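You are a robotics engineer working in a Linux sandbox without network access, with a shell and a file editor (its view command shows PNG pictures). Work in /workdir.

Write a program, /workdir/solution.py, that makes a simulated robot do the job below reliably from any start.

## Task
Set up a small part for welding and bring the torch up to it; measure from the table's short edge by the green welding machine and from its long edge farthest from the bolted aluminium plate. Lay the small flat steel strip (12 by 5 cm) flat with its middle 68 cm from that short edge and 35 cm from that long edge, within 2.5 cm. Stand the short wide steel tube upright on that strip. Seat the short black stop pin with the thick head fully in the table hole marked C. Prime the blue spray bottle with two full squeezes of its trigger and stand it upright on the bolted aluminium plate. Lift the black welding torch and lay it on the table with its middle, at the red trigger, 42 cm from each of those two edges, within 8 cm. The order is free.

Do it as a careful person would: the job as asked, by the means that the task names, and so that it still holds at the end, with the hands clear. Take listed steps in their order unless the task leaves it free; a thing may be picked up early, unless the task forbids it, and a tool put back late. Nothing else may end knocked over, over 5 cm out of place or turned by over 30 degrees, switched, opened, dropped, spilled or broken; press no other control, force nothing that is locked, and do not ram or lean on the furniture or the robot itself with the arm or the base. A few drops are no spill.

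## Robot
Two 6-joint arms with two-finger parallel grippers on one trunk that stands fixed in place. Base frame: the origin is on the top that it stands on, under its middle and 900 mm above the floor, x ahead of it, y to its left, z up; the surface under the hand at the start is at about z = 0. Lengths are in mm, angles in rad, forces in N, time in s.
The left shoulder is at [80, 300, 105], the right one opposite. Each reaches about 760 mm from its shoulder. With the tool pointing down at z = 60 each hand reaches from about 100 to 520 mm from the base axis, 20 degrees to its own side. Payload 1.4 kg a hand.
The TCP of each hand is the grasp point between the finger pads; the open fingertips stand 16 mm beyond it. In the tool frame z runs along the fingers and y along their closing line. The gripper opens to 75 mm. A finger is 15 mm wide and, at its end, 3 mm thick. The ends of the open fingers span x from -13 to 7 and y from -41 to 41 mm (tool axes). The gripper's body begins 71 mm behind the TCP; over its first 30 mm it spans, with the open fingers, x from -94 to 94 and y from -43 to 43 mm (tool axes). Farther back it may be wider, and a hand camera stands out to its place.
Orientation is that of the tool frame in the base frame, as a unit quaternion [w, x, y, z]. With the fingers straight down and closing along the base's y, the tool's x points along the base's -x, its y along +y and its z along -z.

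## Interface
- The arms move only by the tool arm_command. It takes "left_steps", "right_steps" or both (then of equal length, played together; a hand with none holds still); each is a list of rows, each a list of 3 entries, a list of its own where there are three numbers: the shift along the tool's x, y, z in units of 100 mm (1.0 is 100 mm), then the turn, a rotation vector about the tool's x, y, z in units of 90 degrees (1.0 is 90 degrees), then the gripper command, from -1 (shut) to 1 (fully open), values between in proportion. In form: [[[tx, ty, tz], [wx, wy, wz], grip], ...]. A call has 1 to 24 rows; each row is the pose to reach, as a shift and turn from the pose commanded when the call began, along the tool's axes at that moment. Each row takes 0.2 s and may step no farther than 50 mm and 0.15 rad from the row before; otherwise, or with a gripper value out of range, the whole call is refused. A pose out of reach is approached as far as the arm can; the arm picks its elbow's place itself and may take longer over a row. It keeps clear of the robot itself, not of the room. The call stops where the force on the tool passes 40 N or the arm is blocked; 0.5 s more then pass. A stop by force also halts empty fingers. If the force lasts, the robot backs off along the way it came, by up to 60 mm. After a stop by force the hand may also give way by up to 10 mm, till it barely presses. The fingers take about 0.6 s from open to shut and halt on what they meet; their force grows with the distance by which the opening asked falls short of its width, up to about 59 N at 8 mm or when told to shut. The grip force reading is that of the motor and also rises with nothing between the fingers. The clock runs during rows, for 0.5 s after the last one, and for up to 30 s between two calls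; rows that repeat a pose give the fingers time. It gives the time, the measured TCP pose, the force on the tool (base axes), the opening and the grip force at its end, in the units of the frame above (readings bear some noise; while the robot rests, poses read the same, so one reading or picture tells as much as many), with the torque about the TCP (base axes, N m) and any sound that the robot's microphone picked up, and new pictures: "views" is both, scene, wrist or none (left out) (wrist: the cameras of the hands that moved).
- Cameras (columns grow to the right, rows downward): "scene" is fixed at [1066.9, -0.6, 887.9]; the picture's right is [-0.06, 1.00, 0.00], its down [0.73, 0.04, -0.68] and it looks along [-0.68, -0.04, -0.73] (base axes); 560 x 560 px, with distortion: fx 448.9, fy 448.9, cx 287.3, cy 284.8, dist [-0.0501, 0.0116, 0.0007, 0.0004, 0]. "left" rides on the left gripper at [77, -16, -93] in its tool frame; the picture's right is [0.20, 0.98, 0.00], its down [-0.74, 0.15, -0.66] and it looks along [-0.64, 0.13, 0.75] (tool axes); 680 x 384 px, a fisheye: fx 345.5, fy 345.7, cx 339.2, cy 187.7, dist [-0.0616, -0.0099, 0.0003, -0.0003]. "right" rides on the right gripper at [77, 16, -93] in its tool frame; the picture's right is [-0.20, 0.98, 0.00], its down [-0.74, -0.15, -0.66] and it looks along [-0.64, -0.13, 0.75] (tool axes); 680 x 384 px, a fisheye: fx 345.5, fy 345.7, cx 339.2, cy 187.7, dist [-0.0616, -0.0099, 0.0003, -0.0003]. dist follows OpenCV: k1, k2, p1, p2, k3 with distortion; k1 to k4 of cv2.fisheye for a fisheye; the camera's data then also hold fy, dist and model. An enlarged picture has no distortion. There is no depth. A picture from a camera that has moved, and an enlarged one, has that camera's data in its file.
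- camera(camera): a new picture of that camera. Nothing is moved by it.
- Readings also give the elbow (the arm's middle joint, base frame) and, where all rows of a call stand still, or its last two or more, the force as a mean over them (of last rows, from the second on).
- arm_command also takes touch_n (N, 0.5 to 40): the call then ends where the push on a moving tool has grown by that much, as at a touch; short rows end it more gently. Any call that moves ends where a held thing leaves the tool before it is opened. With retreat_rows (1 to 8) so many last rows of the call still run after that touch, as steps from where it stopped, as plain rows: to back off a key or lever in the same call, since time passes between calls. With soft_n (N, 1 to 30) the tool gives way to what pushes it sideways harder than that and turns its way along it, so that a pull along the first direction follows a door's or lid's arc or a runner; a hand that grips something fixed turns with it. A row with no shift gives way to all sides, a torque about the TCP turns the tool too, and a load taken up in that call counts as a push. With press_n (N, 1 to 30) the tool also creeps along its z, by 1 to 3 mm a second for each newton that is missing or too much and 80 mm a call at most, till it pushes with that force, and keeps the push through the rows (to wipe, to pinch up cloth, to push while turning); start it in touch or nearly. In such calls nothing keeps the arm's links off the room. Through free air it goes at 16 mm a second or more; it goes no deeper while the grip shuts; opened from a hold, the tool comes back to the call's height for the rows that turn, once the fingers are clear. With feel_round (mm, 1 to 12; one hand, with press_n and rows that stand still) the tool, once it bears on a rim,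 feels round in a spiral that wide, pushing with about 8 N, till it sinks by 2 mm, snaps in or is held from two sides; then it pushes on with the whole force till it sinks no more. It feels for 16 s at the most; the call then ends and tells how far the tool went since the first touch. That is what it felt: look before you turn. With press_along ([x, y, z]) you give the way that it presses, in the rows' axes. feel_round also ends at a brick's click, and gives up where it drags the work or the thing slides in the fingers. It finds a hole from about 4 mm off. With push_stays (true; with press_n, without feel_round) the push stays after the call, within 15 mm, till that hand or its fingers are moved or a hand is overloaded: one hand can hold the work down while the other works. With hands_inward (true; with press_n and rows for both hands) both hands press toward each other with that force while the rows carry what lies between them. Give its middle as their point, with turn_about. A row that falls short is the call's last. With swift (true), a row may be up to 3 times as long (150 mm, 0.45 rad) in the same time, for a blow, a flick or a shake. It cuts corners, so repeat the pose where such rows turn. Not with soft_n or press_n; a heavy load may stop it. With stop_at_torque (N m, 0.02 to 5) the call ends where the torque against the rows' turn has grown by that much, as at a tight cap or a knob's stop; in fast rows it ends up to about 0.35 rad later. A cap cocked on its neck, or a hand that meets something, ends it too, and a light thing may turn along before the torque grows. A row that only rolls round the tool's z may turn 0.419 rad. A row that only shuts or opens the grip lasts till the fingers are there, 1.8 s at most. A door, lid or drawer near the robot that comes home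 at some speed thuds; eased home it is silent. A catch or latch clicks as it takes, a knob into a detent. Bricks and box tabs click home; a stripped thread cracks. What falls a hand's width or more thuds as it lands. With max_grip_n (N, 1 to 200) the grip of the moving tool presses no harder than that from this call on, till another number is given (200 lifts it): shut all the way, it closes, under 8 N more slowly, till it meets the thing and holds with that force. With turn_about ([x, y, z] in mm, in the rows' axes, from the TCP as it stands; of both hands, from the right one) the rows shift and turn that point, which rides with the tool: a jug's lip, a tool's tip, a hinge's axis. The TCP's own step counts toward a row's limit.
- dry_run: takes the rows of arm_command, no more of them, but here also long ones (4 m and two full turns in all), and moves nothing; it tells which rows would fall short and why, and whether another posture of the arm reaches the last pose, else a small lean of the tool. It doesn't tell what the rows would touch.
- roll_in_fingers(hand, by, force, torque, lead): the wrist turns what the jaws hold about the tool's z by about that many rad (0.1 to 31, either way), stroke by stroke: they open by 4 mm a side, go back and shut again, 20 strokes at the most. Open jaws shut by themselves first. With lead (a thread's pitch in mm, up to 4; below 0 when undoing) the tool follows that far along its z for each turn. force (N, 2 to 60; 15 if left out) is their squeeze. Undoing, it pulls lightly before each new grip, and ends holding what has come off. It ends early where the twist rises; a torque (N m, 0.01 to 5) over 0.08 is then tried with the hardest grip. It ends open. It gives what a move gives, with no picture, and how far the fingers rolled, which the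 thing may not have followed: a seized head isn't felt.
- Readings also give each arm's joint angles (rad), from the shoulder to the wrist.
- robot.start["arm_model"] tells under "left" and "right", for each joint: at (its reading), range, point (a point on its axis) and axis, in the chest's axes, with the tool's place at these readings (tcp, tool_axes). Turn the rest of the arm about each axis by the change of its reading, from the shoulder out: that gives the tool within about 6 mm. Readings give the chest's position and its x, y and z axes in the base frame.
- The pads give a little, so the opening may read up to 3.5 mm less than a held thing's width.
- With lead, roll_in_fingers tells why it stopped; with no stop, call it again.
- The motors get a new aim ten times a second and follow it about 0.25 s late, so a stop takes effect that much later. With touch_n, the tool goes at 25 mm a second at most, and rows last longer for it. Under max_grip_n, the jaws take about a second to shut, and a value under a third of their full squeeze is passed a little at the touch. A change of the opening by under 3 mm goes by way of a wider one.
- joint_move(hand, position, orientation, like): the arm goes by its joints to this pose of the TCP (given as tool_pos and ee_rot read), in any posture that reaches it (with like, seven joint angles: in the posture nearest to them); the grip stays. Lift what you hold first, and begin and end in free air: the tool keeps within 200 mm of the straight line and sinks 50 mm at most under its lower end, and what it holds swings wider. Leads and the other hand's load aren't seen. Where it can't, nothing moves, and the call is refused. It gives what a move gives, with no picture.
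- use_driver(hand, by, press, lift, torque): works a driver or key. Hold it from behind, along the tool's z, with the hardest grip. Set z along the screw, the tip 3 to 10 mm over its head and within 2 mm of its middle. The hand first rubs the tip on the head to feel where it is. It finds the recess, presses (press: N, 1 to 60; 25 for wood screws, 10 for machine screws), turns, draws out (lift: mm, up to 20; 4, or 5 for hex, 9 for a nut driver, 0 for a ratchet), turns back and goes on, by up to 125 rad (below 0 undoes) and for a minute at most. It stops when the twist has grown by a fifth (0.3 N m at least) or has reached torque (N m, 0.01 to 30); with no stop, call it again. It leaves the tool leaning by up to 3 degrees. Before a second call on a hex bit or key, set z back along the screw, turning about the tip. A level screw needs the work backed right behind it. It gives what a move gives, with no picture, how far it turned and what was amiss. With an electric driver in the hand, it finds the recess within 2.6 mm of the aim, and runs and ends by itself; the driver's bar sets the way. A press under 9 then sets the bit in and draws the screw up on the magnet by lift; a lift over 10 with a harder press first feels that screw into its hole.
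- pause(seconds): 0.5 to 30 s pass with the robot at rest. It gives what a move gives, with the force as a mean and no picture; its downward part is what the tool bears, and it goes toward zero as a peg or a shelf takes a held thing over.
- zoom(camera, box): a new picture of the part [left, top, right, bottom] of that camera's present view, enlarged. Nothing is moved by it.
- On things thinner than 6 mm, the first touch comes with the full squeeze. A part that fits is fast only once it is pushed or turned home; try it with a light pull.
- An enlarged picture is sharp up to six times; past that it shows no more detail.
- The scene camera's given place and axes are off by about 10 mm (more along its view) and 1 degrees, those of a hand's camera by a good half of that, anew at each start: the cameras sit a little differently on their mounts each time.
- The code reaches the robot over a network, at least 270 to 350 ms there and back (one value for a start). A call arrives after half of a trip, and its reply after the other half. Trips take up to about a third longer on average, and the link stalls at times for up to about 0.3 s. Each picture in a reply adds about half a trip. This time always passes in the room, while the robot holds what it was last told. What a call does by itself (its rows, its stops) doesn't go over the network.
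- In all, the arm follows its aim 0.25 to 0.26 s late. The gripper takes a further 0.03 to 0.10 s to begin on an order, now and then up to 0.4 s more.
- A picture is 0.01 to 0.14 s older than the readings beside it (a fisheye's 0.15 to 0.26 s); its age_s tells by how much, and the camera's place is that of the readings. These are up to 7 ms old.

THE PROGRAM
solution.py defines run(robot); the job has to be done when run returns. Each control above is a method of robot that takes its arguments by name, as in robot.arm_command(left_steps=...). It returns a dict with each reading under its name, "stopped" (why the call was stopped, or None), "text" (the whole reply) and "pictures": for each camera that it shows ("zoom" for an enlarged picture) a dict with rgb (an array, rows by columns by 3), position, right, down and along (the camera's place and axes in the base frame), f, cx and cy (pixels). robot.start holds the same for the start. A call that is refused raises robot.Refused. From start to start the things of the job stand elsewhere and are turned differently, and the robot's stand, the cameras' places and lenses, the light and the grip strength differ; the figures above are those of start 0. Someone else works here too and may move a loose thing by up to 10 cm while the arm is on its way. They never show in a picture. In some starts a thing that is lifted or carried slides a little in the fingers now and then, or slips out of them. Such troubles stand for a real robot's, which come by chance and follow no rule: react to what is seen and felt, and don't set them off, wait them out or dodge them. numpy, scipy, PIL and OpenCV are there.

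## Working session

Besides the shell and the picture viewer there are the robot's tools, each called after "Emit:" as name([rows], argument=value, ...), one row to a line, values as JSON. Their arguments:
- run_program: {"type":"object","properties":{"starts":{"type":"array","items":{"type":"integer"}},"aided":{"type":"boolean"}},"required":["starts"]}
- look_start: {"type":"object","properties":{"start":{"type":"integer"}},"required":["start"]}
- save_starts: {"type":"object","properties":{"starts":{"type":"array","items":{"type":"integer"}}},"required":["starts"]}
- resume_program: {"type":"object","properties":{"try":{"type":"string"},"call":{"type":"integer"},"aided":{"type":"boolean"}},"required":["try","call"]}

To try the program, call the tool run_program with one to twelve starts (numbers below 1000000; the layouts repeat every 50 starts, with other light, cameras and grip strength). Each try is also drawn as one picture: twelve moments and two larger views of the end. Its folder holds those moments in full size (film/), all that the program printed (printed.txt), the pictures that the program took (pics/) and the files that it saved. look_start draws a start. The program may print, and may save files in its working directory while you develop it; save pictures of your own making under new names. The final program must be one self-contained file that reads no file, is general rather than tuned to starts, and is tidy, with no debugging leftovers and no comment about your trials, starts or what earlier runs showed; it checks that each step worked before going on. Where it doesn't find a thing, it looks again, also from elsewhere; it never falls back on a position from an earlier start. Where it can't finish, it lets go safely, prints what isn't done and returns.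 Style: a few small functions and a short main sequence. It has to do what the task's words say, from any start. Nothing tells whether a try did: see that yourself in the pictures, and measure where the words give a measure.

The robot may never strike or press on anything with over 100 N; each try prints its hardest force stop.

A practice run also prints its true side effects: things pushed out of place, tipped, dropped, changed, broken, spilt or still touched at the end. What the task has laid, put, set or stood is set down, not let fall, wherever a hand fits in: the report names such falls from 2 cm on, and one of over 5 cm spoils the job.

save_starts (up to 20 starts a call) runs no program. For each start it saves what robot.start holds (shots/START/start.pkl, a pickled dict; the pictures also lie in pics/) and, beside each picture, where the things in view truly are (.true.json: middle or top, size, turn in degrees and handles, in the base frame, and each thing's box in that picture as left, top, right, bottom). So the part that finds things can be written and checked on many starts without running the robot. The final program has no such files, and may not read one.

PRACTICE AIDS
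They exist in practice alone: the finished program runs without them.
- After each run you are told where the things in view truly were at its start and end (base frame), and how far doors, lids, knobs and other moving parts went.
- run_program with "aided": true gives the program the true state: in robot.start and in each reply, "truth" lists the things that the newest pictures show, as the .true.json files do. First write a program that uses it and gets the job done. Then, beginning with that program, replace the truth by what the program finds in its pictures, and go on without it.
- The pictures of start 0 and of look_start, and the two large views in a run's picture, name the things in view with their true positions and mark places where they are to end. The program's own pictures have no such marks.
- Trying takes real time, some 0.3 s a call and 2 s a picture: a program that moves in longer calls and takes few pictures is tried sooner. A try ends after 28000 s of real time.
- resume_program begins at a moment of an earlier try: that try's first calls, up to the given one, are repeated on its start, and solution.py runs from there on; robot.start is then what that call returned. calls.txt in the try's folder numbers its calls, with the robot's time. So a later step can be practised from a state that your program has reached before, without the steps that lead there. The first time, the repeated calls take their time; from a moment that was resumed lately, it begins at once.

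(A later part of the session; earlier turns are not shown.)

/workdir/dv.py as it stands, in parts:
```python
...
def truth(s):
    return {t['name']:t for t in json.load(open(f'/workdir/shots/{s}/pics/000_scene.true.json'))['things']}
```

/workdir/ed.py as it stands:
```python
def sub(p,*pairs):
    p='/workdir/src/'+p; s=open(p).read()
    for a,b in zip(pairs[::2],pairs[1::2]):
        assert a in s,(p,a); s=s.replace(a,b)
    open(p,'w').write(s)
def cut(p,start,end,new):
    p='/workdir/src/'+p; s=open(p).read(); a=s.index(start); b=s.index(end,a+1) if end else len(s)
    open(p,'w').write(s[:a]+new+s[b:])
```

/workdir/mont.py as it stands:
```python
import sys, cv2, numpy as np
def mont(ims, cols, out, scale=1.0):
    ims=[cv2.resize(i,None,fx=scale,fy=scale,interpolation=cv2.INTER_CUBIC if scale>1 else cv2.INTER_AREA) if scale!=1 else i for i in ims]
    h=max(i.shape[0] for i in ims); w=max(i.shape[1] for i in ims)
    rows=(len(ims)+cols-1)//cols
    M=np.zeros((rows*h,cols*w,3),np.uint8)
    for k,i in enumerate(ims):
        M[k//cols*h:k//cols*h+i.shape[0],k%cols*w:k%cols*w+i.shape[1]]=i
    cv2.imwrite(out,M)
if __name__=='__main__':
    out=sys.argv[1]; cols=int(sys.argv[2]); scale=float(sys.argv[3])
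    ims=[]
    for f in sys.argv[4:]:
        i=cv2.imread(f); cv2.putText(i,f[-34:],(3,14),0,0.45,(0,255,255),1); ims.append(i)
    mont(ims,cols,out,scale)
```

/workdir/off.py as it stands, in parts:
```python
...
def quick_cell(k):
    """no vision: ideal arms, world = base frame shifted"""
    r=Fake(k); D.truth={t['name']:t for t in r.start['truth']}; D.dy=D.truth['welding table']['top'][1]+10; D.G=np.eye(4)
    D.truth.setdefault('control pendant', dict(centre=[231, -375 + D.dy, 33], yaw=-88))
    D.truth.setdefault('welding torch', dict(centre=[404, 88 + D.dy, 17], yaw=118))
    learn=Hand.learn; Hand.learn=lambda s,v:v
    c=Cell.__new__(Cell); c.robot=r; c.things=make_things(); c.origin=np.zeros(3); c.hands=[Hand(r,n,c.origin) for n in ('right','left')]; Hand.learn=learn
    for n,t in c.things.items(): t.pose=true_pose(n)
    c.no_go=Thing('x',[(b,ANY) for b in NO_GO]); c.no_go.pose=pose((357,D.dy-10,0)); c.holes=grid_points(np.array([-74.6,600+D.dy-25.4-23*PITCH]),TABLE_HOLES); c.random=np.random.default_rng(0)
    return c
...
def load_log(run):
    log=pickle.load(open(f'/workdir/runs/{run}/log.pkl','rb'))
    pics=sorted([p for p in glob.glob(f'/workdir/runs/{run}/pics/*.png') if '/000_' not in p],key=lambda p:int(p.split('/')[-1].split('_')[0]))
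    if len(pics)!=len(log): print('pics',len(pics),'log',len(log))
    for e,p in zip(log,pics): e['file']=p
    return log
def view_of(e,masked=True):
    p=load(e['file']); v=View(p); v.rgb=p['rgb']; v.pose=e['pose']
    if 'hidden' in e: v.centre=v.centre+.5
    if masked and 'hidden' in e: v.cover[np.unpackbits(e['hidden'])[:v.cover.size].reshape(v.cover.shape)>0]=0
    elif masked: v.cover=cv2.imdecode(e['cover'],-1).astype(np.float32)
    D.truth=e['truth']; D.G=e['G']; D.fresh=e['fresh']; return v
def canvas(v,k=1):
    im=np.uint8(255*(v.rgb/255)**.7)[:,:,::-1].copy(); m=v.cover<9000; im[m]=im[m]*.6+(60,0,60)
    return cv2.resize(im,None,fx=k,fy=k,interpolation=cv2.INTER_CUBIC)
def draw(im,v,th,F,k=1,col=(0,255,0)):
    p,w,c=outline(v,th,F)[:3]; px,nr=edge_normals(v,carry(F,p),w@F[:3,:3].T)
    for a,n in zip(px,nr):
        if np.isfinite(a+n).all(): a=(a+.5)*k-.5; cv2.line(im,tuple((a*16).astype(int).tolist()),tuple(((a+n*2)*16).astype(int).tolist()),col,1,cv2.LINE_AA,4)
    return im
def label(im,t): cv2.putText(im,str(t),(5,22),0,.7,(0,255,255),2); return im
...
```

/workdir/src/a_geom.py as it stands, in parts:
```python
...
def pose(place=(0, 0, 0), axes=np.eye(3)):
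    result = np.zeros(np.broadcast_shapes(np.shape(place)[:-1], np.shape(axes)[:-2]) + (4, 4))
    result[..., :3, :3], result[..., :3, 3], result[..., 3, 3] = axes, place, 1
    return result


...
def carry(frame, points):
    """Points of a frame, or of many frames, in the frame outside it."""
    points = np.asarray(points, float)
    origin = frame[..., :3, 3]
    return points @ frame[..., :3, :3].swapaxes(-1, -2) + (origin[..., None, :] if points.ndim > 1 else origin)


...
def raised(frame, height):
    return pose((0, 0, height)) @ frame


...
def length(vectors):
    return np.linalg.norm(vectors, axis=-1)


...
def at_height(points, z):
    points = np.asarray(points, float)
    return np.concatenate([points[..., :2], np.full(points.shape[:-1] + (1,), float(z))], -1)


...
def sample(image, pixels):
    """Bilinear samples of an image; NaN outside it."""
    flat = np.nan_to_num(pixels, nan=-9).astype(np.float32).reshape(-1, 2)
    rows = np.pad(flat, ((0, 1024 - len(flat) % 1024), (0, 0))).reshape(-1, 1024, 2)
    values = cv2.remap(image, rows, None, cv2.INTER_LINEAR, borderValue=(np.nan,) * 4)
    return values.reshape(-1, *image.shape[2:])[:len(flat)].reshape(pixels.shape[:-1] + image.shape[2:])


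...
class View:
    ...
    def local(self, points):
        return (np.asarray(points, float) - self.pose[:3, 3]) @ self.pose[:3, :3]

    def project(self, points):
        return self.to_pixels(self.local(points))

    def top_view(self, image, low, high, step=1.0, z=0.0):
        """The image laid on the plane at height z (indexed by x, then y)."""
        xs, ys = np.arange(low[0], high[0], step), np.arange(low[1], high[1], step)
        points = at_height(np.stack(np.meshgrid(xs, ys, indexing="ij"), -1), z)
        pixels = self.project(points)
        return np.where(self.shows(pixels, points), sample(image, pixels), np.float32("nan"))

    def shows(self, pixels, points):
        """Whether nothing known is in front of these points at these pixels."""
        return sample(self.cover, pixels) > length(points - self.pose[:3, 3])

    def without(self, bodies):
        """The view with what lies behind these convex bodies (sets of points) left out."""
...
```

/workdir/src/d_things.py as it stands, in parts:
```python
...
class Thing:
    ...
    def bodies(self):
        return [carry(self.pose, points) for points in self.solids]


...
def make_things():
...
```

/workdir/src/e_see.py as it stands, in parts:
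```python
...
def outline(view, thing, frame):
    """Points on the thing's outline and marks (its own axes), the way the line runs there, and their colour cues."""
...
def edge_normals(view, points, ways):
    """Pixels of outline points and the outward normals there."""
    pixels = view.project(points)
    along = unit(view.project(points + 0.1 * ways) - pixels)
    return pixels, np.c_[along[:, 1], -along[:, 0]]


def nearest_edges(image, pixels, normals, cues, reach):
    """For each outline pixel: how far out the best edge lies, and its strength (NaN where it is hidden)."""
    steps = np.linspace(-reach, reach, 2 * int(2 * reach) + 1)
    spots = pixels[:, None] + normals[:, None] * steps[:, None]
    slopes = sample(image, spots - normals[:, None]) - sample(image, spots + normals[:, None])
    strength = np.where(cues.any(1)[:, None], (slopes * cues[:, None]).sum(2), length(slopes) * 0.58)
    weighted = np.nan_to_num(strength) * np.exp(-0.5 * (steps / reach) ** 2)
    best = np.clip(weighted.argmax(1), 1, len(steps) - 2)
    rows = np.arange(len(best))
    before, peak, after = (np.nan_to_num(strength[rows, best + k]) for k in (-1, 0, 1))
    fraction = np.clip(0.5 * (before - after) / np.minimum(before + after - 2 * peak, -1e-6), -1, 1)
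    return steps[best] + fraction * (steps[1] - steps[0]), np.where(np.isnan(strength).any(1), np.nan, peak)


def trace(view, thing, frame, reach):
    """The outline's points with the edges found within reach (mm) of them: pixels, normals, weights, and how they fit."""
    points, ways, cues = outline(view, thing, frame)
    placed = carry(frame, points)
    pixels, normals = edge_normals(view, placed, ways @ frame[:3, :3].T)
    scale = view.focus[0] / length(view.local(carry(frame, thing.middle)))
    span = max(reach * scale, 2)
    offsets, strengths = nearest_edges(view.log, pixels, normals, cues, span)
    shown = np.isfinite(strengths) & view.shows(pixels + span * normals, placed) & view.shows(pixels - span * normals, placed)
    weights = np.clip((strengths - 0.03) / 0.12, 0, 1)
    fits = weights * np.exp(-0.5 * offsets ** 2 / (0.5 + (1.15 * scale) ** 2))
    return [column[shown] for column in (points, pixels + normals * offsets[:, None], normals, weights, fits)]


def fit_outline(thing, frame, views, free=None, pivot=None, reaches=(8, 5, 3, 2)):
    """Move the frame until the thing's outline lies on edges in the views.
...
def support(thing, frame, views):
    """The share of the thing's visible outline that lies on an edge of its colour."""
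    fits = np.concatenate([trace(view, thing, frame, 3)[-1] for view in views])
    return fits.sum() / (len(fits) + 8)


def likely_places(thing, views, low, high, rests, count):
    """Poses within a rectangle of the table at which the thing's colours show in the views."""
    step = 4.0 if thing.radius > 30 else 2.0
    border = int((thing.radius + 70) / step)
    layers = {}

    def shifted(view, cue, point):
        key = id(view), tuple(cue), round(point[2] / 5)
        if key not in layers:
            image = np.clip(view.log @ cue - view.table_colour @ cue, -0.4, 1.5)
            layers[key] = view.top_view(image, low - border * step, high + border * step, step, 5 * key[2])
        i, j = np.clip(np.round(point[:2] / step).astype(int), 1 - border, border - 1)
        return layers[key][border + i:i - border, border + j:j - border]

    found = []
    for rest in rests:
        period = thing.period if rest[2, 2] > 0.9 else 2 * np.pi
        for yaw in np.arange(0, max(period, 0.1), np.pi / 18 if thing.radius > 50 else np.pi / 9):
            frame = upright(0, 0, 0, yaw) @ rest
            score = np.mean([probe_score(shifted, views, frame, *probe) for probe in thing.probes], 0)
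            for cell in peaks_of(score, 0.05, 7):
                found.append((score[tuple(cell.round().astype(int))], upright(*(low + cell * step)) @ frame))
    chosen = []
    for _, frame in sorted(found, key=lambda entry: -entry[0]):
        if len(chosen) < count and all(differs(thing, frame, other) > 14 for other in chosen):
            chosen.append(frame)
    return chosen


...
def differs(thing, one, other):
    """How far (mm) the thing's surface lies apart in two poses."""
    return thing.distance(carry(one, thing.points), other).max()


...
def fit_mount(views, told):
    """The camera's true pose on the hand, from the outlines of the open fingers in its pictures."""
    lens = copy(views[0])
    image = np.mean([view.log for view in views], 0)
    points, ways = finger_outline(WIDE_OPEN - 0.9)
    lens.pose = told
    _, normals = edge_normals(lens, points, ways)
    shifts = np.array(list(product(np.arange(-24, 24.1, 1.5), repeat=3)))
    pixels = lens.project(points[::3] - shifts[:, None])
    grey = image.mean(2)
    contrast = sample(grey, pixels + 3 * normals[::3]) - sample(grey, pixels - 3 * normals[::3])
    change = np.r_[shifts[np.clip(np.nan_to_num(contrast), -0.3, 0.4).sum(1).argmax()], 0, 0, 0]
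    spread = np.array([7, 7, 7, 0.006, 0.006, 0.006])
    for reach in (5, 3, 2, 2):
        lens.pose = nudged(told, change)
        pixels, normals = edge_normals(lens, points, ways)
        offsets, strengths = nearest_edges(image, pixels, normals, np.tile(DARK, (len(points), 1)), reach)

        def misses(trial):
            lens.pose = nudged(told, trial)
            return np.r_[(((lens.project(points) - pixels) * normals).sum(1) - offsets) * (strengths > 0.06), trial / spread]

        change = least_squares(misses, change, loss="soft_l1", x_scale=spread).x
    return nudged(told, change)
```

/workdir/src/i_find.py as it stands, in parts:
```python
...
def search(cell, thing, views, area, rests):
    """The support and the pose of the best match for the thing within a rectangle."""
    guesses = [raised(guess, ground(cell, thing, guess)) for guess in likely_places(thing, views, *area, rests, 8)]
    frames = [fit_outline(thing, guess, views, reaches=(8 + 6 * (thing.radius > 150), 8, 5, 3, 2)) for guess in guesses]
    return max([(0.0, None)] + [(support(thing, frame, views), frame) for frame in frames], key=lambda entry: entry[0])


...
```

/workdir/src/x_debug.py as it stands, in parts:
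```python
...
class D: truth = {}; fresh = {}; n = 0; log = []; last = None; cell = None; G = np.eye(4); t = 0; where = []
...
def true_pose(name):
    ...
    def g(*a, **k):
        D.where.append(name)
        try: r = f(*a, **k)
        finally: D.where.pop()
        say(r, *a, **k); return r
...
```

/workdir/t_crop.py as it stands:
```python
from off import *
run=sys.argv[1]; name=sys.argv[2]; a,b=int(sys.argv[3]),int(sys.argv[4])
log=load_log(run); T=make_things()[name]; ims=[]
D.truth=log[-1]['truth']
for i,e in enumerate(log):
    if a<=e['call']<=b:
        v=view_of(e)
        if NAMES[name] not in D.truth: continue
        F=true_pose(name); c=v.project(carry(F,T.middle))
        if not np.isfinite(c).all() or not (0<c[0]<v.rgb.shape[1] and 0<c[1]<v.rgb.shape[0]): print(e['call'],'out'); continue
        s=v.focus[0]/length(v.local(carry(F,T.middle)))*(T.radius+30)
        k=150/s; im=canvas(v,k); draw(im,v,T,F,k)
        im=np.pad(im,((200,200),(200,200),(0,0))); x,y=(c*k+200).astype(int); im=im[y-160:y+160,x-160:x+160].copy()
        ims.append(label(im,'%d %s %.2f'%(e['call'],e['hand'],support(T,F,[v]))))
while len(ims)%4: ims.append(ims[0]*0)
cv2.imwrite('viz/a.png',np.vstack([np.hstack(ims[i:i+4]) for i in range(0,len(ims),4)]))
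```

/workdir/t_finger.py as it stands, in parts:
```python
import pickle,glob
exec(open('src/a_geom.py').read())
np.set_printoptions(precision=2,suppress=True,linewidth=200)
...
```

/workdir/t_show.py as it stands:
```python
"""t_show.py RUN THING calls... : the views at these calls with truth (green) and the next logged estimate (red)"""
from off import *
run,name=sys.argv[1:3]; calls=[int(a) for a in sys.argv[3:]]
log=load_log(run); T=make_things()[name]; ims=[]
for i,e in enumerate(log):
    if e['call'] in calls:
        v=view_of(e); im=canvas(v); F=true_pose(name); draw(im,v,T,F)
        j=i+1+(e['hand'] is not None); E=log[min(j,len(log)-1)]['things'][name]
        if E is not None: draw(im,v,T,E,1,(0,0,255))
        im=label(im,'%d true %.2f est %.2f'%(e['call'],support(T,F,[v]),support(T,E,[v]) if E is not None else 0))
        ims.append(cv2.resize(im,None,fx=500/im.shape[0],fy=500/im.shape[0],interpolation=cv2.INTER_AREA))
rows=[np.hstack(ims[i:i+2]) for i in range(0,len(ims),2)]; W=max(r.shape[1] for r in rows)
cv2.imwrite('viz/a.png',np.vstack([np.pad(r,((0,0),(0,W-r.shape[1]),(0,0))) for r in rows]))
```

```bash
cd /workdir && python3 - <<'E'
from ed import *
sub('e_see.py','''def likely_places(''','''def slid(thing, frame, views):
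    """The frame shifted on the table to where the thing's outline has the most contrast."""
    shifts, score = at_height(list(product(range(-24, 25, 3), repeat=2)), 0), 0
    for view in views:
        points, ways, cues = (column[::2] for column in outline(view, thing, frame))
        placed = carry(frame, points)
        across = edge_normals(view, placed, ways @ frame[:3, :3].T)[1] * 2.5 * view.scale(carry(frame, thing.middle))
        placed = placed + shifts[:, None]
        pixels = view.project(placed)
        strength = contrast(sample(view.log, pixels - across) - sample(view.log, pixels + across), cues)
        score += np.nansum((np.clip(strength / 0.25, 0, 1) - 0.3) * view.shows(pixels, placed), 1)
    return pose(shifts[score.argmax()]) @ frame


def likely_places(''',
'''    slopes = sample(image, spots - normals[:, None]) - sample(image, spots + normals[:, None])
    strength = np.where(cues.any(1)[:, None], (slopes * cues[:, None]).sum(2), length(slopes) * 0.58)
''','''    strength = contrast(sample(image, spots - normals[:, None]) - sample(image, spots + normals[:, None]), cues[:, None])
''',
'''def nearest_edges(''','''def contrast(steps, cues):
    """The size of steps in colour, each by its cue."""
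    return np.where(cues.any(-1), (steps * cues).sum(-1), length(steps) * 0.58)


def nearest_edges(''',
'''    scale = view.focus[0] / length(view.local(carry(frame, thing.middle)))
''','''    scale = view.scale(carry(frame, thing.middle))
''',
'''    contrast = sample(grey, pixels + 3 * normals[::3]) - sample(grey, pixels - 3 * normals[::3])
    change = np.r_[shifts[np.clip(np.nan_to_num(contrast), -0.3, 0.4)''','''    darker = sample(grey, pixels + 3 * normals[::3]) - sample(grey, pixels - 3 * normals[::3])
    change = np.r_[shifts[np.clip(np.nan_to_num(darker), -0.3, 0.4)''')
sub('a_geom.py','''    def top_view(self''','''    def scale(self, point):
        """Pixels per mm at a point."""
        return self.focus[0] / length(self.local(point))

    def top_view(self''')
sub('i_find.py','''    frames = [fit_outline(thing, guess, views, reaches=(8 + 6 * (thing.radius > 150), 8, 5, 3, 2)) for guess in guesses]
    return max([(0.0, None)] + [(support(thing, frame, views), frame) for frame in frames], key=lambda entry: entry[0])
''','''    guesses += [slid(thing, guess, views) for guess in guesses]
    frames = [fit_outline(thing, guess, views, reaches=(8 + 6 * (thing.radius > 150), 8, 5, 3, 2)) for guess in guesses]
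    return max([(0.0, None)] + [(support(thing, frame, views), frame) for frame in frames], key=lambda entry: entry[0])
''')
E
cat > t_survey.py <<'E'
"""t_survey.py THING MODE runs... : candidates of the search in each run's surveys; * = true"""
from off import *
name,mode=sys.argv[1:3]
def surveys(log):
    grp=[]
    for e in log+[dict(where=['x'])]:
        if e['where']==['survey'] or e['where']==[]: grp.append(e)
        elif grp:
            k=[i for i,g in enumerate(grp) if g['hand'] is None]; yield (grp[k[-3]:] if grp[0]['where'] else grp[1:-1]); grp=[]
for run in sys.argv[3:]:
    log=load_log(run)
    for e in log: e.setdefault('where',[])
    for es in list(surveys(log))[:2]:
        if mode=='scene': es=[e for e in es if e['hand'] is None]
        V=[view_of(e) for e in es]; T=make_things(); O=D.G[:3,3]
        D.truth.setdefault('control pendant', dict(centre=[231, -375 + D.truth['welding table']['top'][1]+10, 33], yaw=-88))
        for n in T: T[n].pose=true_pose(n)
        order=['bottle','pendant','torch','pin','strip','tube']; th=T[name]
        if th.pose is None: continue
        views=[v.without([b for n in order[:order.index(name)] if n!='strip' and T[n].pose is not None for b in T[n].bodies()]) for v in V]
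        t0=time.time(); out=[]
        G=likely_places(th,views,O[:2]+(110,-480),O[:2]+(560,330),th.rests[:1],8); t1=time.time()
        G=[raised(g,th.pose[2,3]) if length((g-th.pose)[:2,3])<40 else g for g in G]
        S=[slid(th,g,views) for g in G]; t2=time.time()
        for L in (G,S):
            R=[(differs(th,f,th.pose)<8,support(th,f,views)) for f in [fit_outline(th,g,views,reaches=(8 + 6 * (th.radius > 150), 8, 5, 3, 2)) for g in L]]
            out.append('%s true %.2f false %.2f'%(''.join('.*'[int(a)] for a,b in R).ljust(8),max([b for a,b in R if a]+[0]),max([b for a,b in R if not a]+[0])))
        print(run,es[0]['call'],' | '.join(out),'t %.1f %.1f %.1f'%(t1-t0,t2-t1,time.time()-t2),flush=True)
E
R=$(cd runs; ls -d 016_* 019_* 020_* 021_*); export OMP_NUM_THREADS=1; (python3 t_survey.py pin all $R > /tmp/pin.txt 2>&1 &  python3 t_survey.py tube all $R > /tmp/tube.txt 2>&1; wait); cat /tmp/pin.txt /tmp/tube.txt
```

```text
Still running in the background as job /tmp/bash_jobs.1000/03358e3851e3 (pid 5978).
```

```bash
cat /tmp/pin.txt /tmp/tube.txt
```

```text
016_start52 4 *....... true 0.77 false 0.29 | *....... true 0.77 false 0.33 t 0.8 0.9 13.4
016_start53 3 *....... true 0.81 false 0.26 | *....... true 0.81 false 0.29 t 0.9 1.1 12.1
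016_start54 4 *....... true 0.78 false 0.25 | *....... true 0.78 false 0.28 t 1.4 1.2 15.1
016_start58 5 *....... true 0.75 false 0.21 | *.*..... true 0.75 false 0.26 t 1.3 1.2 16.2
016_start60 4 *....... true 0.77 false 0.26 | *....... true 0.77 false 0.28 t 1.4 1.2 14.3
016_start64 5 *....... true 0.79 false 0.33 | *....... true 0.79 false 0.34 t 1.1 1.5 16.3
016_start66 5 *....... true 0.75 false 0.30 | *....... true 0.75 false 0.29 t 1.1 1.9 13.5
016_start68 3 *....... true 0.74 false 0.31 | *....... true 0.74 false 0.33 t 1.4 1.1 13.7
016_start71 4 *....... true 0.78 false 0.27 | *....... true 0.78 false 0.27 t 1.1 1.5 19.4
016_start73 5 *....... true 0.76 false 0.37 | *....... true 0.76 false 0.37 t 2.1 2.9 15.1
016_start75 4 *....... true 0.75 false 0.23 | *....... true 0.75 false 0.24 t 1.2 1.5 13.5
016_start79 4 *....... true 0.75 false 0.28 | *....... true 0.75 false 0.33 t 1.3 1.6 14.6
019_start0 8 *....... true 0.81 false 0.42 | *....... true 0.81 false 0.42 t 1.2 1.2 15.9
019_start0 158 *....... true 0.72 false 0.40 | *....... true 0.72 false 0.40 t 1.2 1.3 14.1
019_start5 10 *....... true 0.72 false 0.31 | *....... true 0.72 false 0.31 t 1.4 1.2 13.6
019_start5 232 .*...... true 0.76 false 0.25 | .*...... true 0.76 false 0.25 t 1.0 1.4 14.4
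020_start1 10 *....... true 0.79 false 0.51 | *....... true 0.79 false 0.50 t 1.3 1.3 12.9
020_start1 165 *....... true 0.75 false 0.35 | *....... true 0.75 false 0.36 t 1.8 2.0 15.0
020_start2 9 *....... true 0.80 false 0.30 | *....... true 0.80 false 0.27 t 1.2 1.6 13.8
020_start2 35 *....... true 0.80 false 0.29 | *....... true 0.80 false 0.33 t 1.2 1.4 14.0
020_start3 8 *....... true 0.82 false 0.32 | *....... true 0.82 false 0.34 t 1.7 2.3 14.9
020_start3 72 *....... true 0.82 false 0.24 | *....... true 0.82 false 0.27 t 1.5 1.2 14.5
020_start4 10 .*...... true 0.78 false 0.34 | .*...... true 0.78 false 0.37 t 1.3 1.2 14.5
020_start4 114 *....... true 0.76 false 0.30 | *....... true 0.76 false 0.33 t 1.6 1.3 13.1
020_start6 8 *....... true 0.74 false 0.31 | *....... true 0.74 false 0.32 t 1.2 1.3 13.3
020_start6 125 *....... true 0.73 false 0.36 | *....... true 0.73 false 0.36 t 1.2 1.2 12.5
020_start7 9 *....... true 0.75 false 0.26 | *....... true 0.75 false 0.26 t 1.4 1.5 12.5
020_start7 132 *....... true 0.79 false 0.28 | *....... true 0.79 false 0.31 t 1.1 1.2 11.7
021_start13 13 ........ true 0.00 false 0.37 | *....... true 0.77 false 0.40 t 1.2 1.1 11.8
021_start13 163 ........ true 0.00 false 0.38 | ........ true 0.00 false 0.38 t 1.2 1.2 12.5
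021_start16 9 *....... true 0.75 false 0.30 | *....... true 0.75 false 0.28 t 1.1 1.2 11.5
021_start16 60 *....... true 0.73 false 0.41 | *....... true 0.73 false 0.41 t 1.1 1.1 11.5
021_start17 9 *....... true 0.78 false 0.28 | *.....*. true 0.78 false 0.33 t 1.1 1.2 11.6
021_start17 234 *....... true 0.76 false 0.22 | *....... true 0.76 false 0.36 t 1.4 1.2 11.3
021_start23 21 *....... true 0.77 false 0.37 | *....... true 0.77 false 0.37 t 0.9 1.1 11.0
021_start23 113 *....... true 0.76 false 0.34 | *....... true 0.76 false 0.39 t 1.0 1.3 12.1
021_start25 9 *....... true 0.77 false 0.22 | *....... true 0.77 false 0.25 t 0.9 1.0 11.3
021_start25 56 *....... true 0.76 false 0.29 | *....... true 0.76 false 0.27 t 1.0 1.0 12.1
021_start28 17 *....... true 0.80 false 0.43 | *....... true 0.80 false 0.41 t 1.0 1.0 12.1
021_start28 169 *....... true 0.74 false 0.33 | *....... true 0.74 false 0.35 t 0.9 1.0 12.0
016_start52 4 *....... true 0.74 false 0.33 | *....... true 0.74 false 0.44 t 1.2 1.3 13.1
016_start53 3 ...*.... true 0.69 false 0.44 | ...*.... true 0.69 false 0.48 t 2.7 2.4 13.8
016_start54 4 *......* true 0.67 false 0.37 | *......* true 0.67 false 0.36 t 1.2 1.6 13.6
016_start58 5 *....... true 0.62 false 0.33 | *....... true 0.62 false 0.49 t 1.3 2.7 20.0
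016_start60 4 *....... true 0.66 false 0.32 | *....... true 0.66 false 0.39 t 1.6 2.8 16.4
016_start64 5 *..*.... true 0.69 false 0.34 | *..*.... true 0.69 false 0.32 t 1.7 3.2 14.2
016_start66 5 *....... true 0.57 false 0.43 | *....... true 0.57 false 0.44 t 1.6 1.5 14.7
016_start68 3 *....... true 0.61 false 0.30 | *...*... true 0.61 false 0.33 t 2.3 1.4 15.1
016_start71 4 *....... true 0.64 false 0.34 | *....... true 0.64 false 0.31 t 1.0 1.3 19.2
016_start73 5 *....... true 0.68 false 0.44 | *....... true 0.68 false 0.50 t 1.3 1.3 11.9
016_start75 4 *....... true 0.65 false 0.30 | *....... true 0.65 false 0.38 t 1.4 1.7 16.8
016_start79 4 .*...... true 0.66 false 0.34 | .*...... true 0.66 false 0.47 t 2.7 2.1 13.6
019_start0 8 *....... true 0.64 false 0.27 | *....... true 0.64 false 0.40 t 1.7 2.3 16.6
019_start0 158 ........ true 0.00 false 0.27 | ........ true 0.00 false 0.39 t 1.9 1.6 13.8
019_start5 10 .**..... true 0.67 false 0.35 | .**..... true 0.67 false 0.41 t 1.9 1.5 13.8
019_start5 232 ........ true 0.00 false 0.36 | ........ true 0.00 false 0.40 t 1.5 2.7 13.7
020_start1 10 .*...... true 0.60 false 0.33 | .*...... true 0.60 false 0.35 t 1.2 1.8 14.3
020_start1 165 ........ true 0.00 false 0.39 | ........ true 0.00 false 0.44 t 1.7 2.1 13.7
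020_start2 9 *....... true 0.71 false 0.55 | *....... true 0.71 false 0.58 t 1.4 1.5 15.4
020_start2 35 *....... true 0.70 false 0.44 | *....... true 0.70 false 0.45 t 2.7 2.1 16.0
020_start3 8 *....... true 0.70 false 0.39 | *....... true 0.70 false 0.41 t 1.7 1.5 13.0
020_start3 72 *....... true 0.70 false 0.42 | *....... true 0.69 false 0.34 t 1.3 1.8 13.9
020_start4 10 *....... true 0.70 false 0.34 | *..*.... true 0.70 false 0.34 t 1.5 1.7 12.2
020_start4 114 *...*... true 0.70 false 0.36 | *...*... true 0.70 false 0.46 t 1.5 1.6 12.3
020_start6 8 *....... true 0.65 false 0.47 | *....... true 0.65 false 0.58 t 1.3 1.7 11.4
020_start6 125 *....... true 0.69 false 0.46 | *....... true 0.69 false 0.45 t 1.3 1.4 12.9
020_start7 9 *....... true 0.67 false 0.44 | *....... true 0.67 false 0.57 t 1.5 1.3 12.8
020_start7 132 *....... true 0.70 false 0.46 | *....... true 0.70 false 0.54 t 1.5 1.6 12.1
021_start13 13 .*...... true 0.66 false 0.45 | .*...... true 0.66 false 0.43 t 1.2 1.3 12.1
021_start13 163 .*...... true 0.69 false 0.45 | .*....*. true 0.69 false 0.58 t 1.2 1.4 11.9
021_start16 9 .*...... true 0.64 false 0.31 | .*...... true 0.64 false 0.34 t 1.2 1.5 11.8
021_start16 60 ..**.... true 0.64 false 0.29 | ..**...* true 0.64 false 0.25 t 1.3 1.3 11.8
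021_start17 9 *....... true 0.70 false 0.31 | *....... true 0.70 false 0.51 t 1.2 1.3 12.0
021_start17 234 ........ true 0.00 false 0.30 | ........ true 0.00 false 0.45 t 1.3 1.3 13.1
021_start23 21 .*.*.... true 0.62 false 0.43 | .*.*.... true 0.62 false 0.55 t 1.4 1.5 11.5
021_start23 113 *....... true 0.59 false 0.46 | *....... true 0.59 false 0.40 t 1.3 1.3 13.2
021_start25 9 *....... true 0.69 false 0.29 | *....... true 0.69 false 0.59 t 1.2 1.3 11.9
021_start25 56 *....... true 0.70 false 0.60 | *....... true 0.70 false 0.60 t 1.1 1.2 11.9
021_start28 17 *....... true 0.70 false 0.34 | *....... true 0.70 false 0.39 t 1.3 1.4 12.1
021_start28 169 ........ true 0.00 false 0.41 | ........ true 0.00 false 0.36 t 1.2 1.4 10.8
```

```bash
cd /workdir && cat > t_x.py <<'E'
from off import *
def surveys(log):
    grp=[]
    for e in log+[dict(where=['x'])]:
        if e['where']==['survey'] or e['where']==[]: grp.append(e)
        elif grp:
            k=[i for i,g in enumerate(grp) if g['hand'] is None]; yield (grp[k[-3]:] if grp[0]['where'] else grp[1:-1]); grp=[]
ims=[]
for run,k,name in (('021_start13',1,'pin'),('021_start25',1,'tube'),('020_start2',0,'tube'),('020_start6',0,'tube'),('020_start1',0,'pin')):
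    es=list(surveys(load_log(run)))[k]
    V=[view_of(e) for e in es]; T=make_things(); O=D.G[:3,3]
    for n in T: T[n].pose=true_pose(n)
    order=['bottle','pendant','torch','pin','strip','tube']; th=T[name]
    views=[v.without([b for n in order[:order.index(name)] if n!='strip' and T[n].pose is not None for b in T[n].bodies()]) for v in V]
    G=likely_places(th,views,O[:2]+(110,-480),O[:2]+(560,330),th.rests[:1],8)
    S=[slid(th,g,views) for g in G]
    R=[(support(th,f,views),f) for f in [fit_outline(th,g,views,reaches=(8,8,5,3,2)) for g in G+S] if differs(th,f,th.pose)>8]
    s,f=max(R,key=lambda r:r[0]); print(run,name,s,f[:3,3],th.pose[:3,3],S[0][:3,3],G[0][:3,3])
    if k==1 and name=='pin': f=S[0]
    row=[]
    for e,v in zip(es,views):
        c=v.project(carry(f,th.middle))
        if not np.isfinite(c).all() or not (0<c[0]<v.rgb.shape[1] and 0<c[1]<v.rgb.shape[0]): continue
        kk=110/(v.scale(carry(f,th.middle))*(th.radius+30)); im=canvas(v,kk); draw(im,v,th,f,kk,(0,0,255))
        im=np.pad(im,((200,200),(200,200),(0,0))); x,y=(c*kk+200).astype(int); im=im[y-110:y+110,x-110:x+110].copy()
        row.append(label(im,'%d %.2f'%(e['call'],support(th,f,[v]))))
    row=(row+[row[0]*0]*6)[:6]; ims.append(np.hstack(row))
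cv2.imwrite('viz/a.png',np.vstack(ims))
E
python3 t_x.py
```

```text
021_start13 pin 0.38383490107984053 [252.1 -47.4   0. ] [253.8 -66.6   0. ] [250.7 -44.9   0. ] [250.7 -50.9   0. ]
021_start25 tube 0.6040600896179532 [ 440.1 -251.3    0. ] [ 206.8 -123.     0. ] [ 209.1 -124.3    0. ] [ 206.1 -124.3    0. ]
020_start2 tube 0.5847206437141168 [457.2  19.5   0. ] [ 188.8 -241.6    0. ] [ 191.4 -240.8    0. ] [ 188.4 -240.8    0. ]
020_start6 tube 0.5794156498254968 [405.9  70.4   0. ] [ 153.  -175.8    0. ] [ 152.7 -174.     0. ] [ 152.7 -177.     0. ]
020_start1 pin 0.5066461324707979 [ 247.4 -364.     0. ] [253.8 -66.6   0. ] [256.  -66.9   0. ] [259.  -63.9   0. ]
```

View /workdir/viz/a.png

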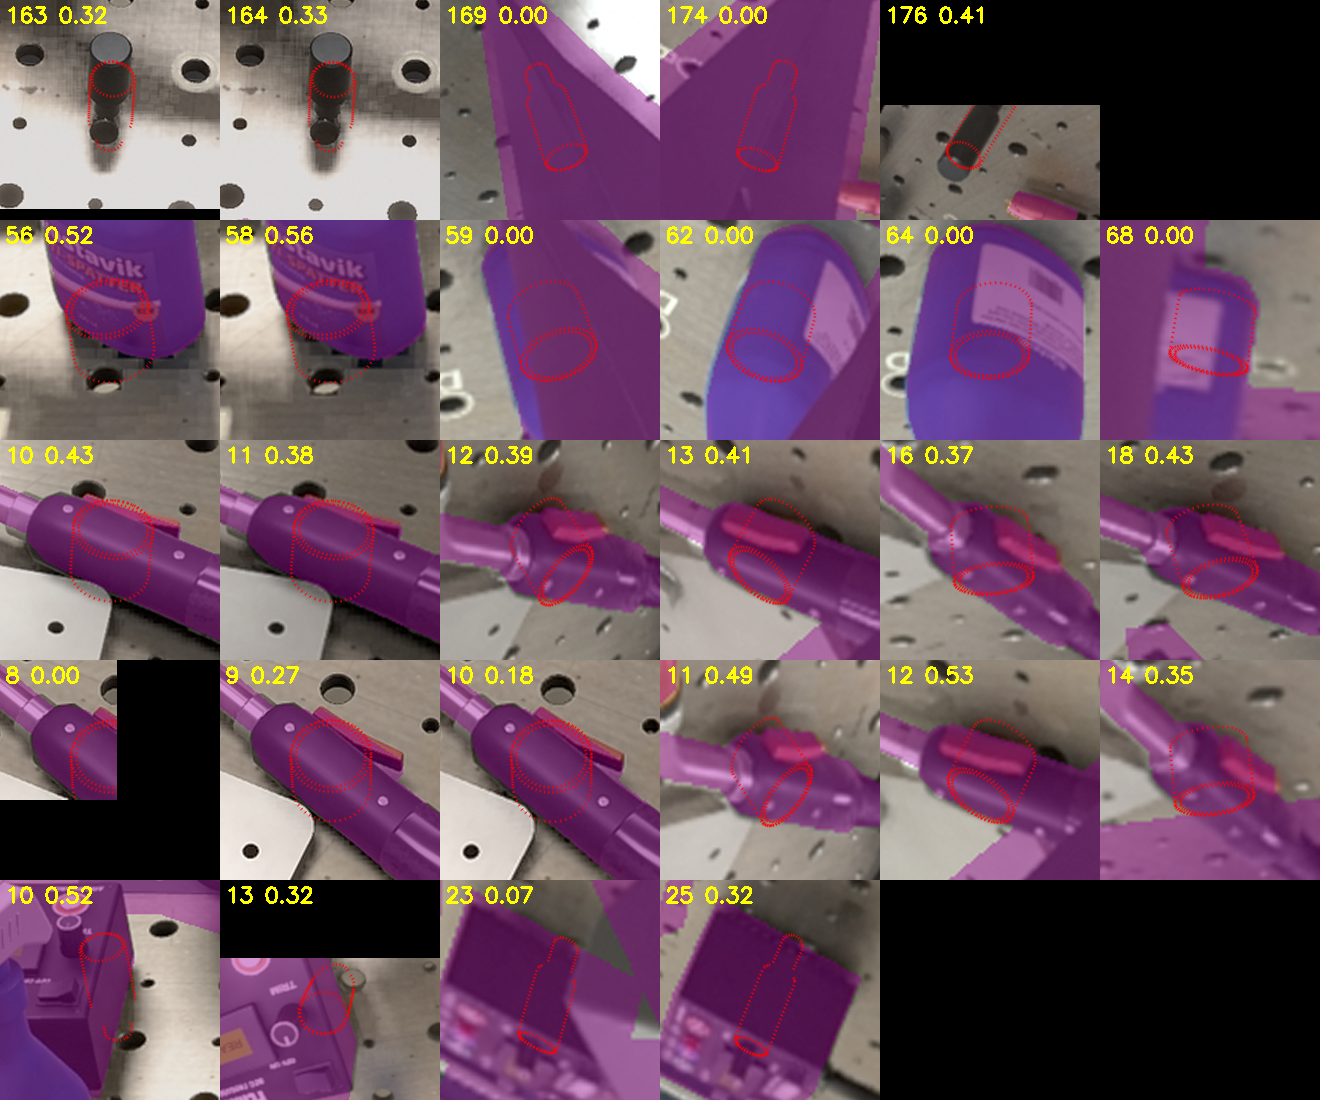

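```bash
cd /workdir && for r in runs/019_* runs/02[01]_*; do echo "== $r"; grep -v '^ *$' $r/printed.txt | grep -B3 -A3 -E "left the tool|slipped" | grep -v "route via" | cut -c1-170 | head -30; done
```

```text
== runs/019_start0
#226 550s held torch 34.2 0.62 [-2.5 -2.1  0.7] yaw 0.1 tilt 91 est tilt 1.1 tcp [ 7.9  1.  19. ]
#229 562s held torch 34.3 0.55 [-2.4 -1.2 -1.8] yaw -0.6 tilt 95 est tilt 6.8 tcp [ 7.9  0.3 19. ]
#234 577s pressed 5 [357.9 228.1   3.7] [14.4, -1.8, -5.3]
   #236 stop: stopped in row 3 (left hand): the held thing left the tool; the comman []
#239 582s ['locate'] torch found 0.53 [-0.6 -0.1  3. ] yaw 0.9 tilt 95 searched
#246 592s ['survey'] bottle found 0.60 [ 0.2 -0.4  0.5] yaw -0.6 tilt 0 
== runs/019_start5
== runs/020_start1
== runs/020_start2
== runs/020_start3
== runs/020_start4
== runs/020_start6
#111 312s shut 49.6
#114 314s held strip 49.6 0.79 [-0.6 -0.6 -0.2] yaw 0.1 tilt 0 est tilt 0.2 tcp [-0.4  0.1 16.5]
   #115 stop: stopped in row 4 (right hand): the held thing left the tool; the comma []
Looking again: the right hand was stopped on its way
#123 325s ['survey'] bottle found 0.57 [ 0.3 -0.1  0.5] yaw 1.2 tilt 0 
#123 325s ['survey'] pendant found 0.68 [ 1.6 -1.2 -0. ] yaw -0.1 tilt 0 
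== runs/020_start7
#114 322s ['locate'] strip found 0.87 [ 0.1 -0.1 -0. ] yaw 0.0 tilt 0 
#118 328s ['locate'] strip found 0.84 [ 0.3 -0.3 -0. ] yaw -0.0 tilt 0 
#121 335s shut 49.9
   #122 stop: stopped in row 5 (right hand): the held thing left the tool; the comma []
Looking again: the strip slipped out
#130 342s ['survey'] bottle found 0.61 [2.3 0.4 0.5] yaw 1.0 tilt 0 
#130 342s ['survey'] pendant found 0.64 [ 1.5 -1.2  0. ] yaw 0.2 tilt 0 
#136 356s ['survey'] bottle found 0.60 [2.8 0.3 0.5] yaw 0.8 tilt 0 
--
#233 595s ['locate'] pin found 0.79 [ 0.4 -0.1  0. ] yaw 0.0 tilt 0 
#237 602s ['locate'] pin found 0.79 [-0.3  0.4  0. ] yaw 0.0 tilt 0 
#238 606s shut 24.2
Looking again: the pin slipped out
#247 613s ['survey'] bottle found 0.62 [ 2.  -0.2  0.5] yaw 1.3 tilt 0 
#247 613s ['survey'] pendant found 0.71 [ 1.5 -0.4  0. ] yaw 0.2 tilt 0 (old) 
== runs/021_start13
== runs/021_start16
== runs/021_start17
== runs/021_start23
== runs/021_start25
== runs/021_start28
```

```bash
cd /workdir && python3 t_crop.py 021_start13 pin 240 268
```

```text
241 out
246 out
248 out
252 out
253 out
254 out
258 out
263 out
```

```bash
cd /workdir && grep -v '^ *$' runs/020_start7/printed.txt | grep -v "route via" | grep -A32 "#238 606s" | cut -c1-170; cat runs/020_start7/calls.txt | sed -n 236,244p | cut -c1-250; cat > t_x.py <<'E'
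from off import *
log=load_log('021_start13'); T=make_things()['pin']; ims=[]
E_=[e for e in log if e['call']>266][0]['things']['pin']; print(E_)
for e in log:
    if 249<=e['call']<=265:
        v=view_of(e); c=v.project(carry(E_,T.middle))
        if not np.isfinite(c).all() or not (0<c[0]<v.rgb.shape[1] and 0<c[1]<v.rgb.shape[0]): continue
        kk=150/(v.scale(carry(E_,T.middle))*(T.radius+30)); im=canvas(v,kk); draw(im,v,T,E_,kk,(0,0,255))
        im=np.pad(im,((200,200),(200,200),(0,0))); x,y=(c*kk+200).astype(int); im=im[y-160:y+160,x-160:x+160].copy()
        ims.append(label(im,'%d %.2f'%(e['call'],support(T,E_,[v]))))
print(D.truth['short stop pin'])
cv2.imwrite('viz/a.png',np.hstack(ims[:4]))
E
python3 t_x.py
```

```text
#238 606s shut 24.2
Looking again: the pin slipped out
#247 613s ['survey'] bottle found 0.62 [ 2.  -0.2  0.5] yaw 1.3 tilt 0 
#247 613s ['survey'] pendant found 0.71 [ 1.5 -0.4  0. ] yaw 0.2 tilt 0 (old) 
#254 628s ['survey'] bottle found 0.61 [ 2.1 -0.3  0.5] yaw 1.0 tilt 0 
#254 628s ['survey'] pendant found 0.63 [ 1.1 -0.8  0. ] yaw 0.6 tilt 0 
#265 668s ['survey'] bottle found 0.58 [ 2.3 -0.2  0.5] yaw 0.8 tilt 0 
#265 668s ['survey'] pendant found 0.58 [ 1.  -0.4 -0. ] yaw 0.7 tilt 0 
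#265 668s ['survey'] torch found 0.62 [-0.1 -0.4 -0. ] yaw 0.2 tilt 90 
#265 668s ['survey'] pin found 0.71 [-0.3 -0.3  0. ] yaw 0.0 tilt 0 
#265 668s ['survey'] strip found 0.89 [ 1. -0. -0.] yaw 0.2 tilt 0 
#265 668s ['survey'] tube found 0.68 [-0.2 -0.2  0. ] yaw 0.0 tilt 0 
#265 668s survey: plate [-0.2 -0.   0. ] yaw 0.0 tilt None C [-0. -0.  0.] welder 1 [-0. -0.  0.] cpu 315
#266 668s grip pin right w 24.6 o 56 heading -0 lean 0.00 margin 16 end [ 331.8 -187.4  -22. ] 0 worth 18
#269 677s ['locate'] pin found 0.73 [-0.1 -0.2  0. ] yaw 0.0 tilt 0 
#274 684s ['locate'] pin found 0.77 [ 0.  -0.2  0. ] yaw 0.0 tilt 0 
#279 692s ['locate'] pin found 0.75 [-0.7 -0.   0. ] yaw 0.0 tilt 0 
#281 697s shut 23.8
#284 699s held pin 23.8 0.79 [ 0.  -0.6 -0.2] yaw 0.0 tilt 0 est tilt 0.2 tcp [-0.4  0.1 52.9]
#288 707s held pin 23.8 0.81 [ 0.1 -0.1 -0.1] yaw 0.0 tilt 0 est tilt 0.2 tcp [-0.1 -0.2 52.9]
#294 715s held pin 23.8 0.74 [ 0.3  0.7 -0.3] yaw 0.0 tilt 0 est tilt 0.2 tcp [-0.3  0.1 52.9]
#296 726s pressed 6 [ 332.1 -187.3   -7.9] [-0.1, 0.2, -0.8]
#297 729s pressed 15 [ 332.1 -187.2  -23.8] [3.0, 0.0, 15.7]
#302 735s ['locate'] pin found 0.75 [ 0.  -0.1  0. ] yaw 0.0 tilt 0 
#304 740s grip torch left w 33 o 70 heading 72 lean 0.00 margin 17 end [373.5 210.1   0. ] -132 worth 18
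#307 745s ['locate'] torch found 0.67 [-1.8 -1.8 -0. ] yaw -0.0 tilt 90 
#312 753s ['locate'] torch found 0.68 [-1.9 -1.9  0. ] yaw -0.1 tilt 90 
#317 760s ['locate'] torch found 0.68 [-1.7 -1.5  0. ] yaw 0.0 tilt 90 
#319 765s shut 34.5
#322 768s held torch 34.5 0.64 [-2.8 -3.6  0.2] yaw -0.7 tilt 90 est tilt 1.5 tcp [ 5.8  0.5 19.7]
#326 781s held torch 34.5 0.69 [-4.2 -2.  -0.5] yaw 0.1 tilt 92 est tilt 2.3 tcp [ 6.5  1.1 19.7]
#331 797s pressed 7 [374.6 209.1  -1.4] [9.2, 2.0, 0.4]
#336 802s ['locate'] torch found 0.67 [-3.5 -1.6 -0. ] yaw -0.8 tilt 90 
236 602.0 s camera
237 603.7 s zoom
238 605.8 s arm_command
239 607.8 s arm_command
240 609.2 s arm_command
241 611.3 s arm_command
242 612.8 s arm_command
243 613.2 s zoom
244 613.9 s zoom
[[ -0.   -0.4  -0.9 233.7]
 [  0.   -0.9   0.4 -47.2]
 [ -1.   -0.    0.   12.3]
 [  0.    0.    0.    1. ]]
{'name': 'short stop pin', 'centre': [179.0, -27.0, 13.0], 'size': [25.0, 25.0, 64.0], 'yaw': -113.0, 'tilt': 90, 'foot_top_z': [-4.0, 30.0]}
```

View /workdir/viz/a.png

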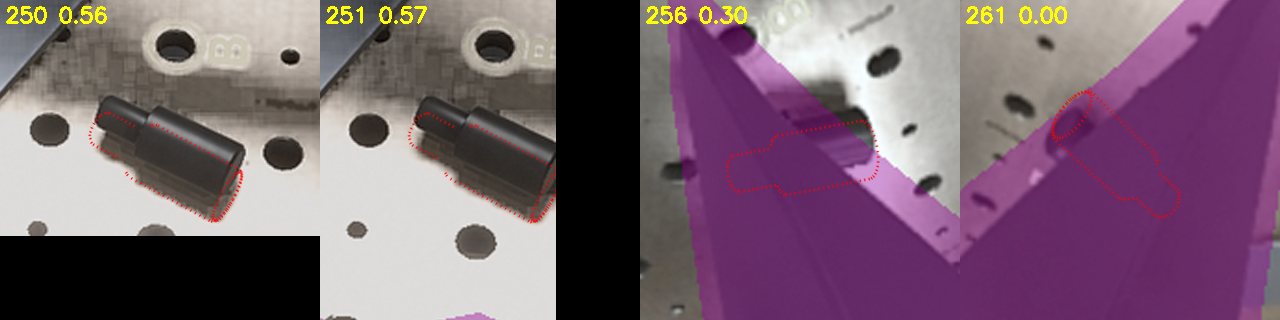

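```bash
cd /workdir && python3 t_show.py 021_start25 bottle 36 37 40 41 43 44 && cp viz/a.png viz/b.png && python3 t_show.py 021_start23 bottle 54 55 61 62 65 66
```

```text
(no output)
```

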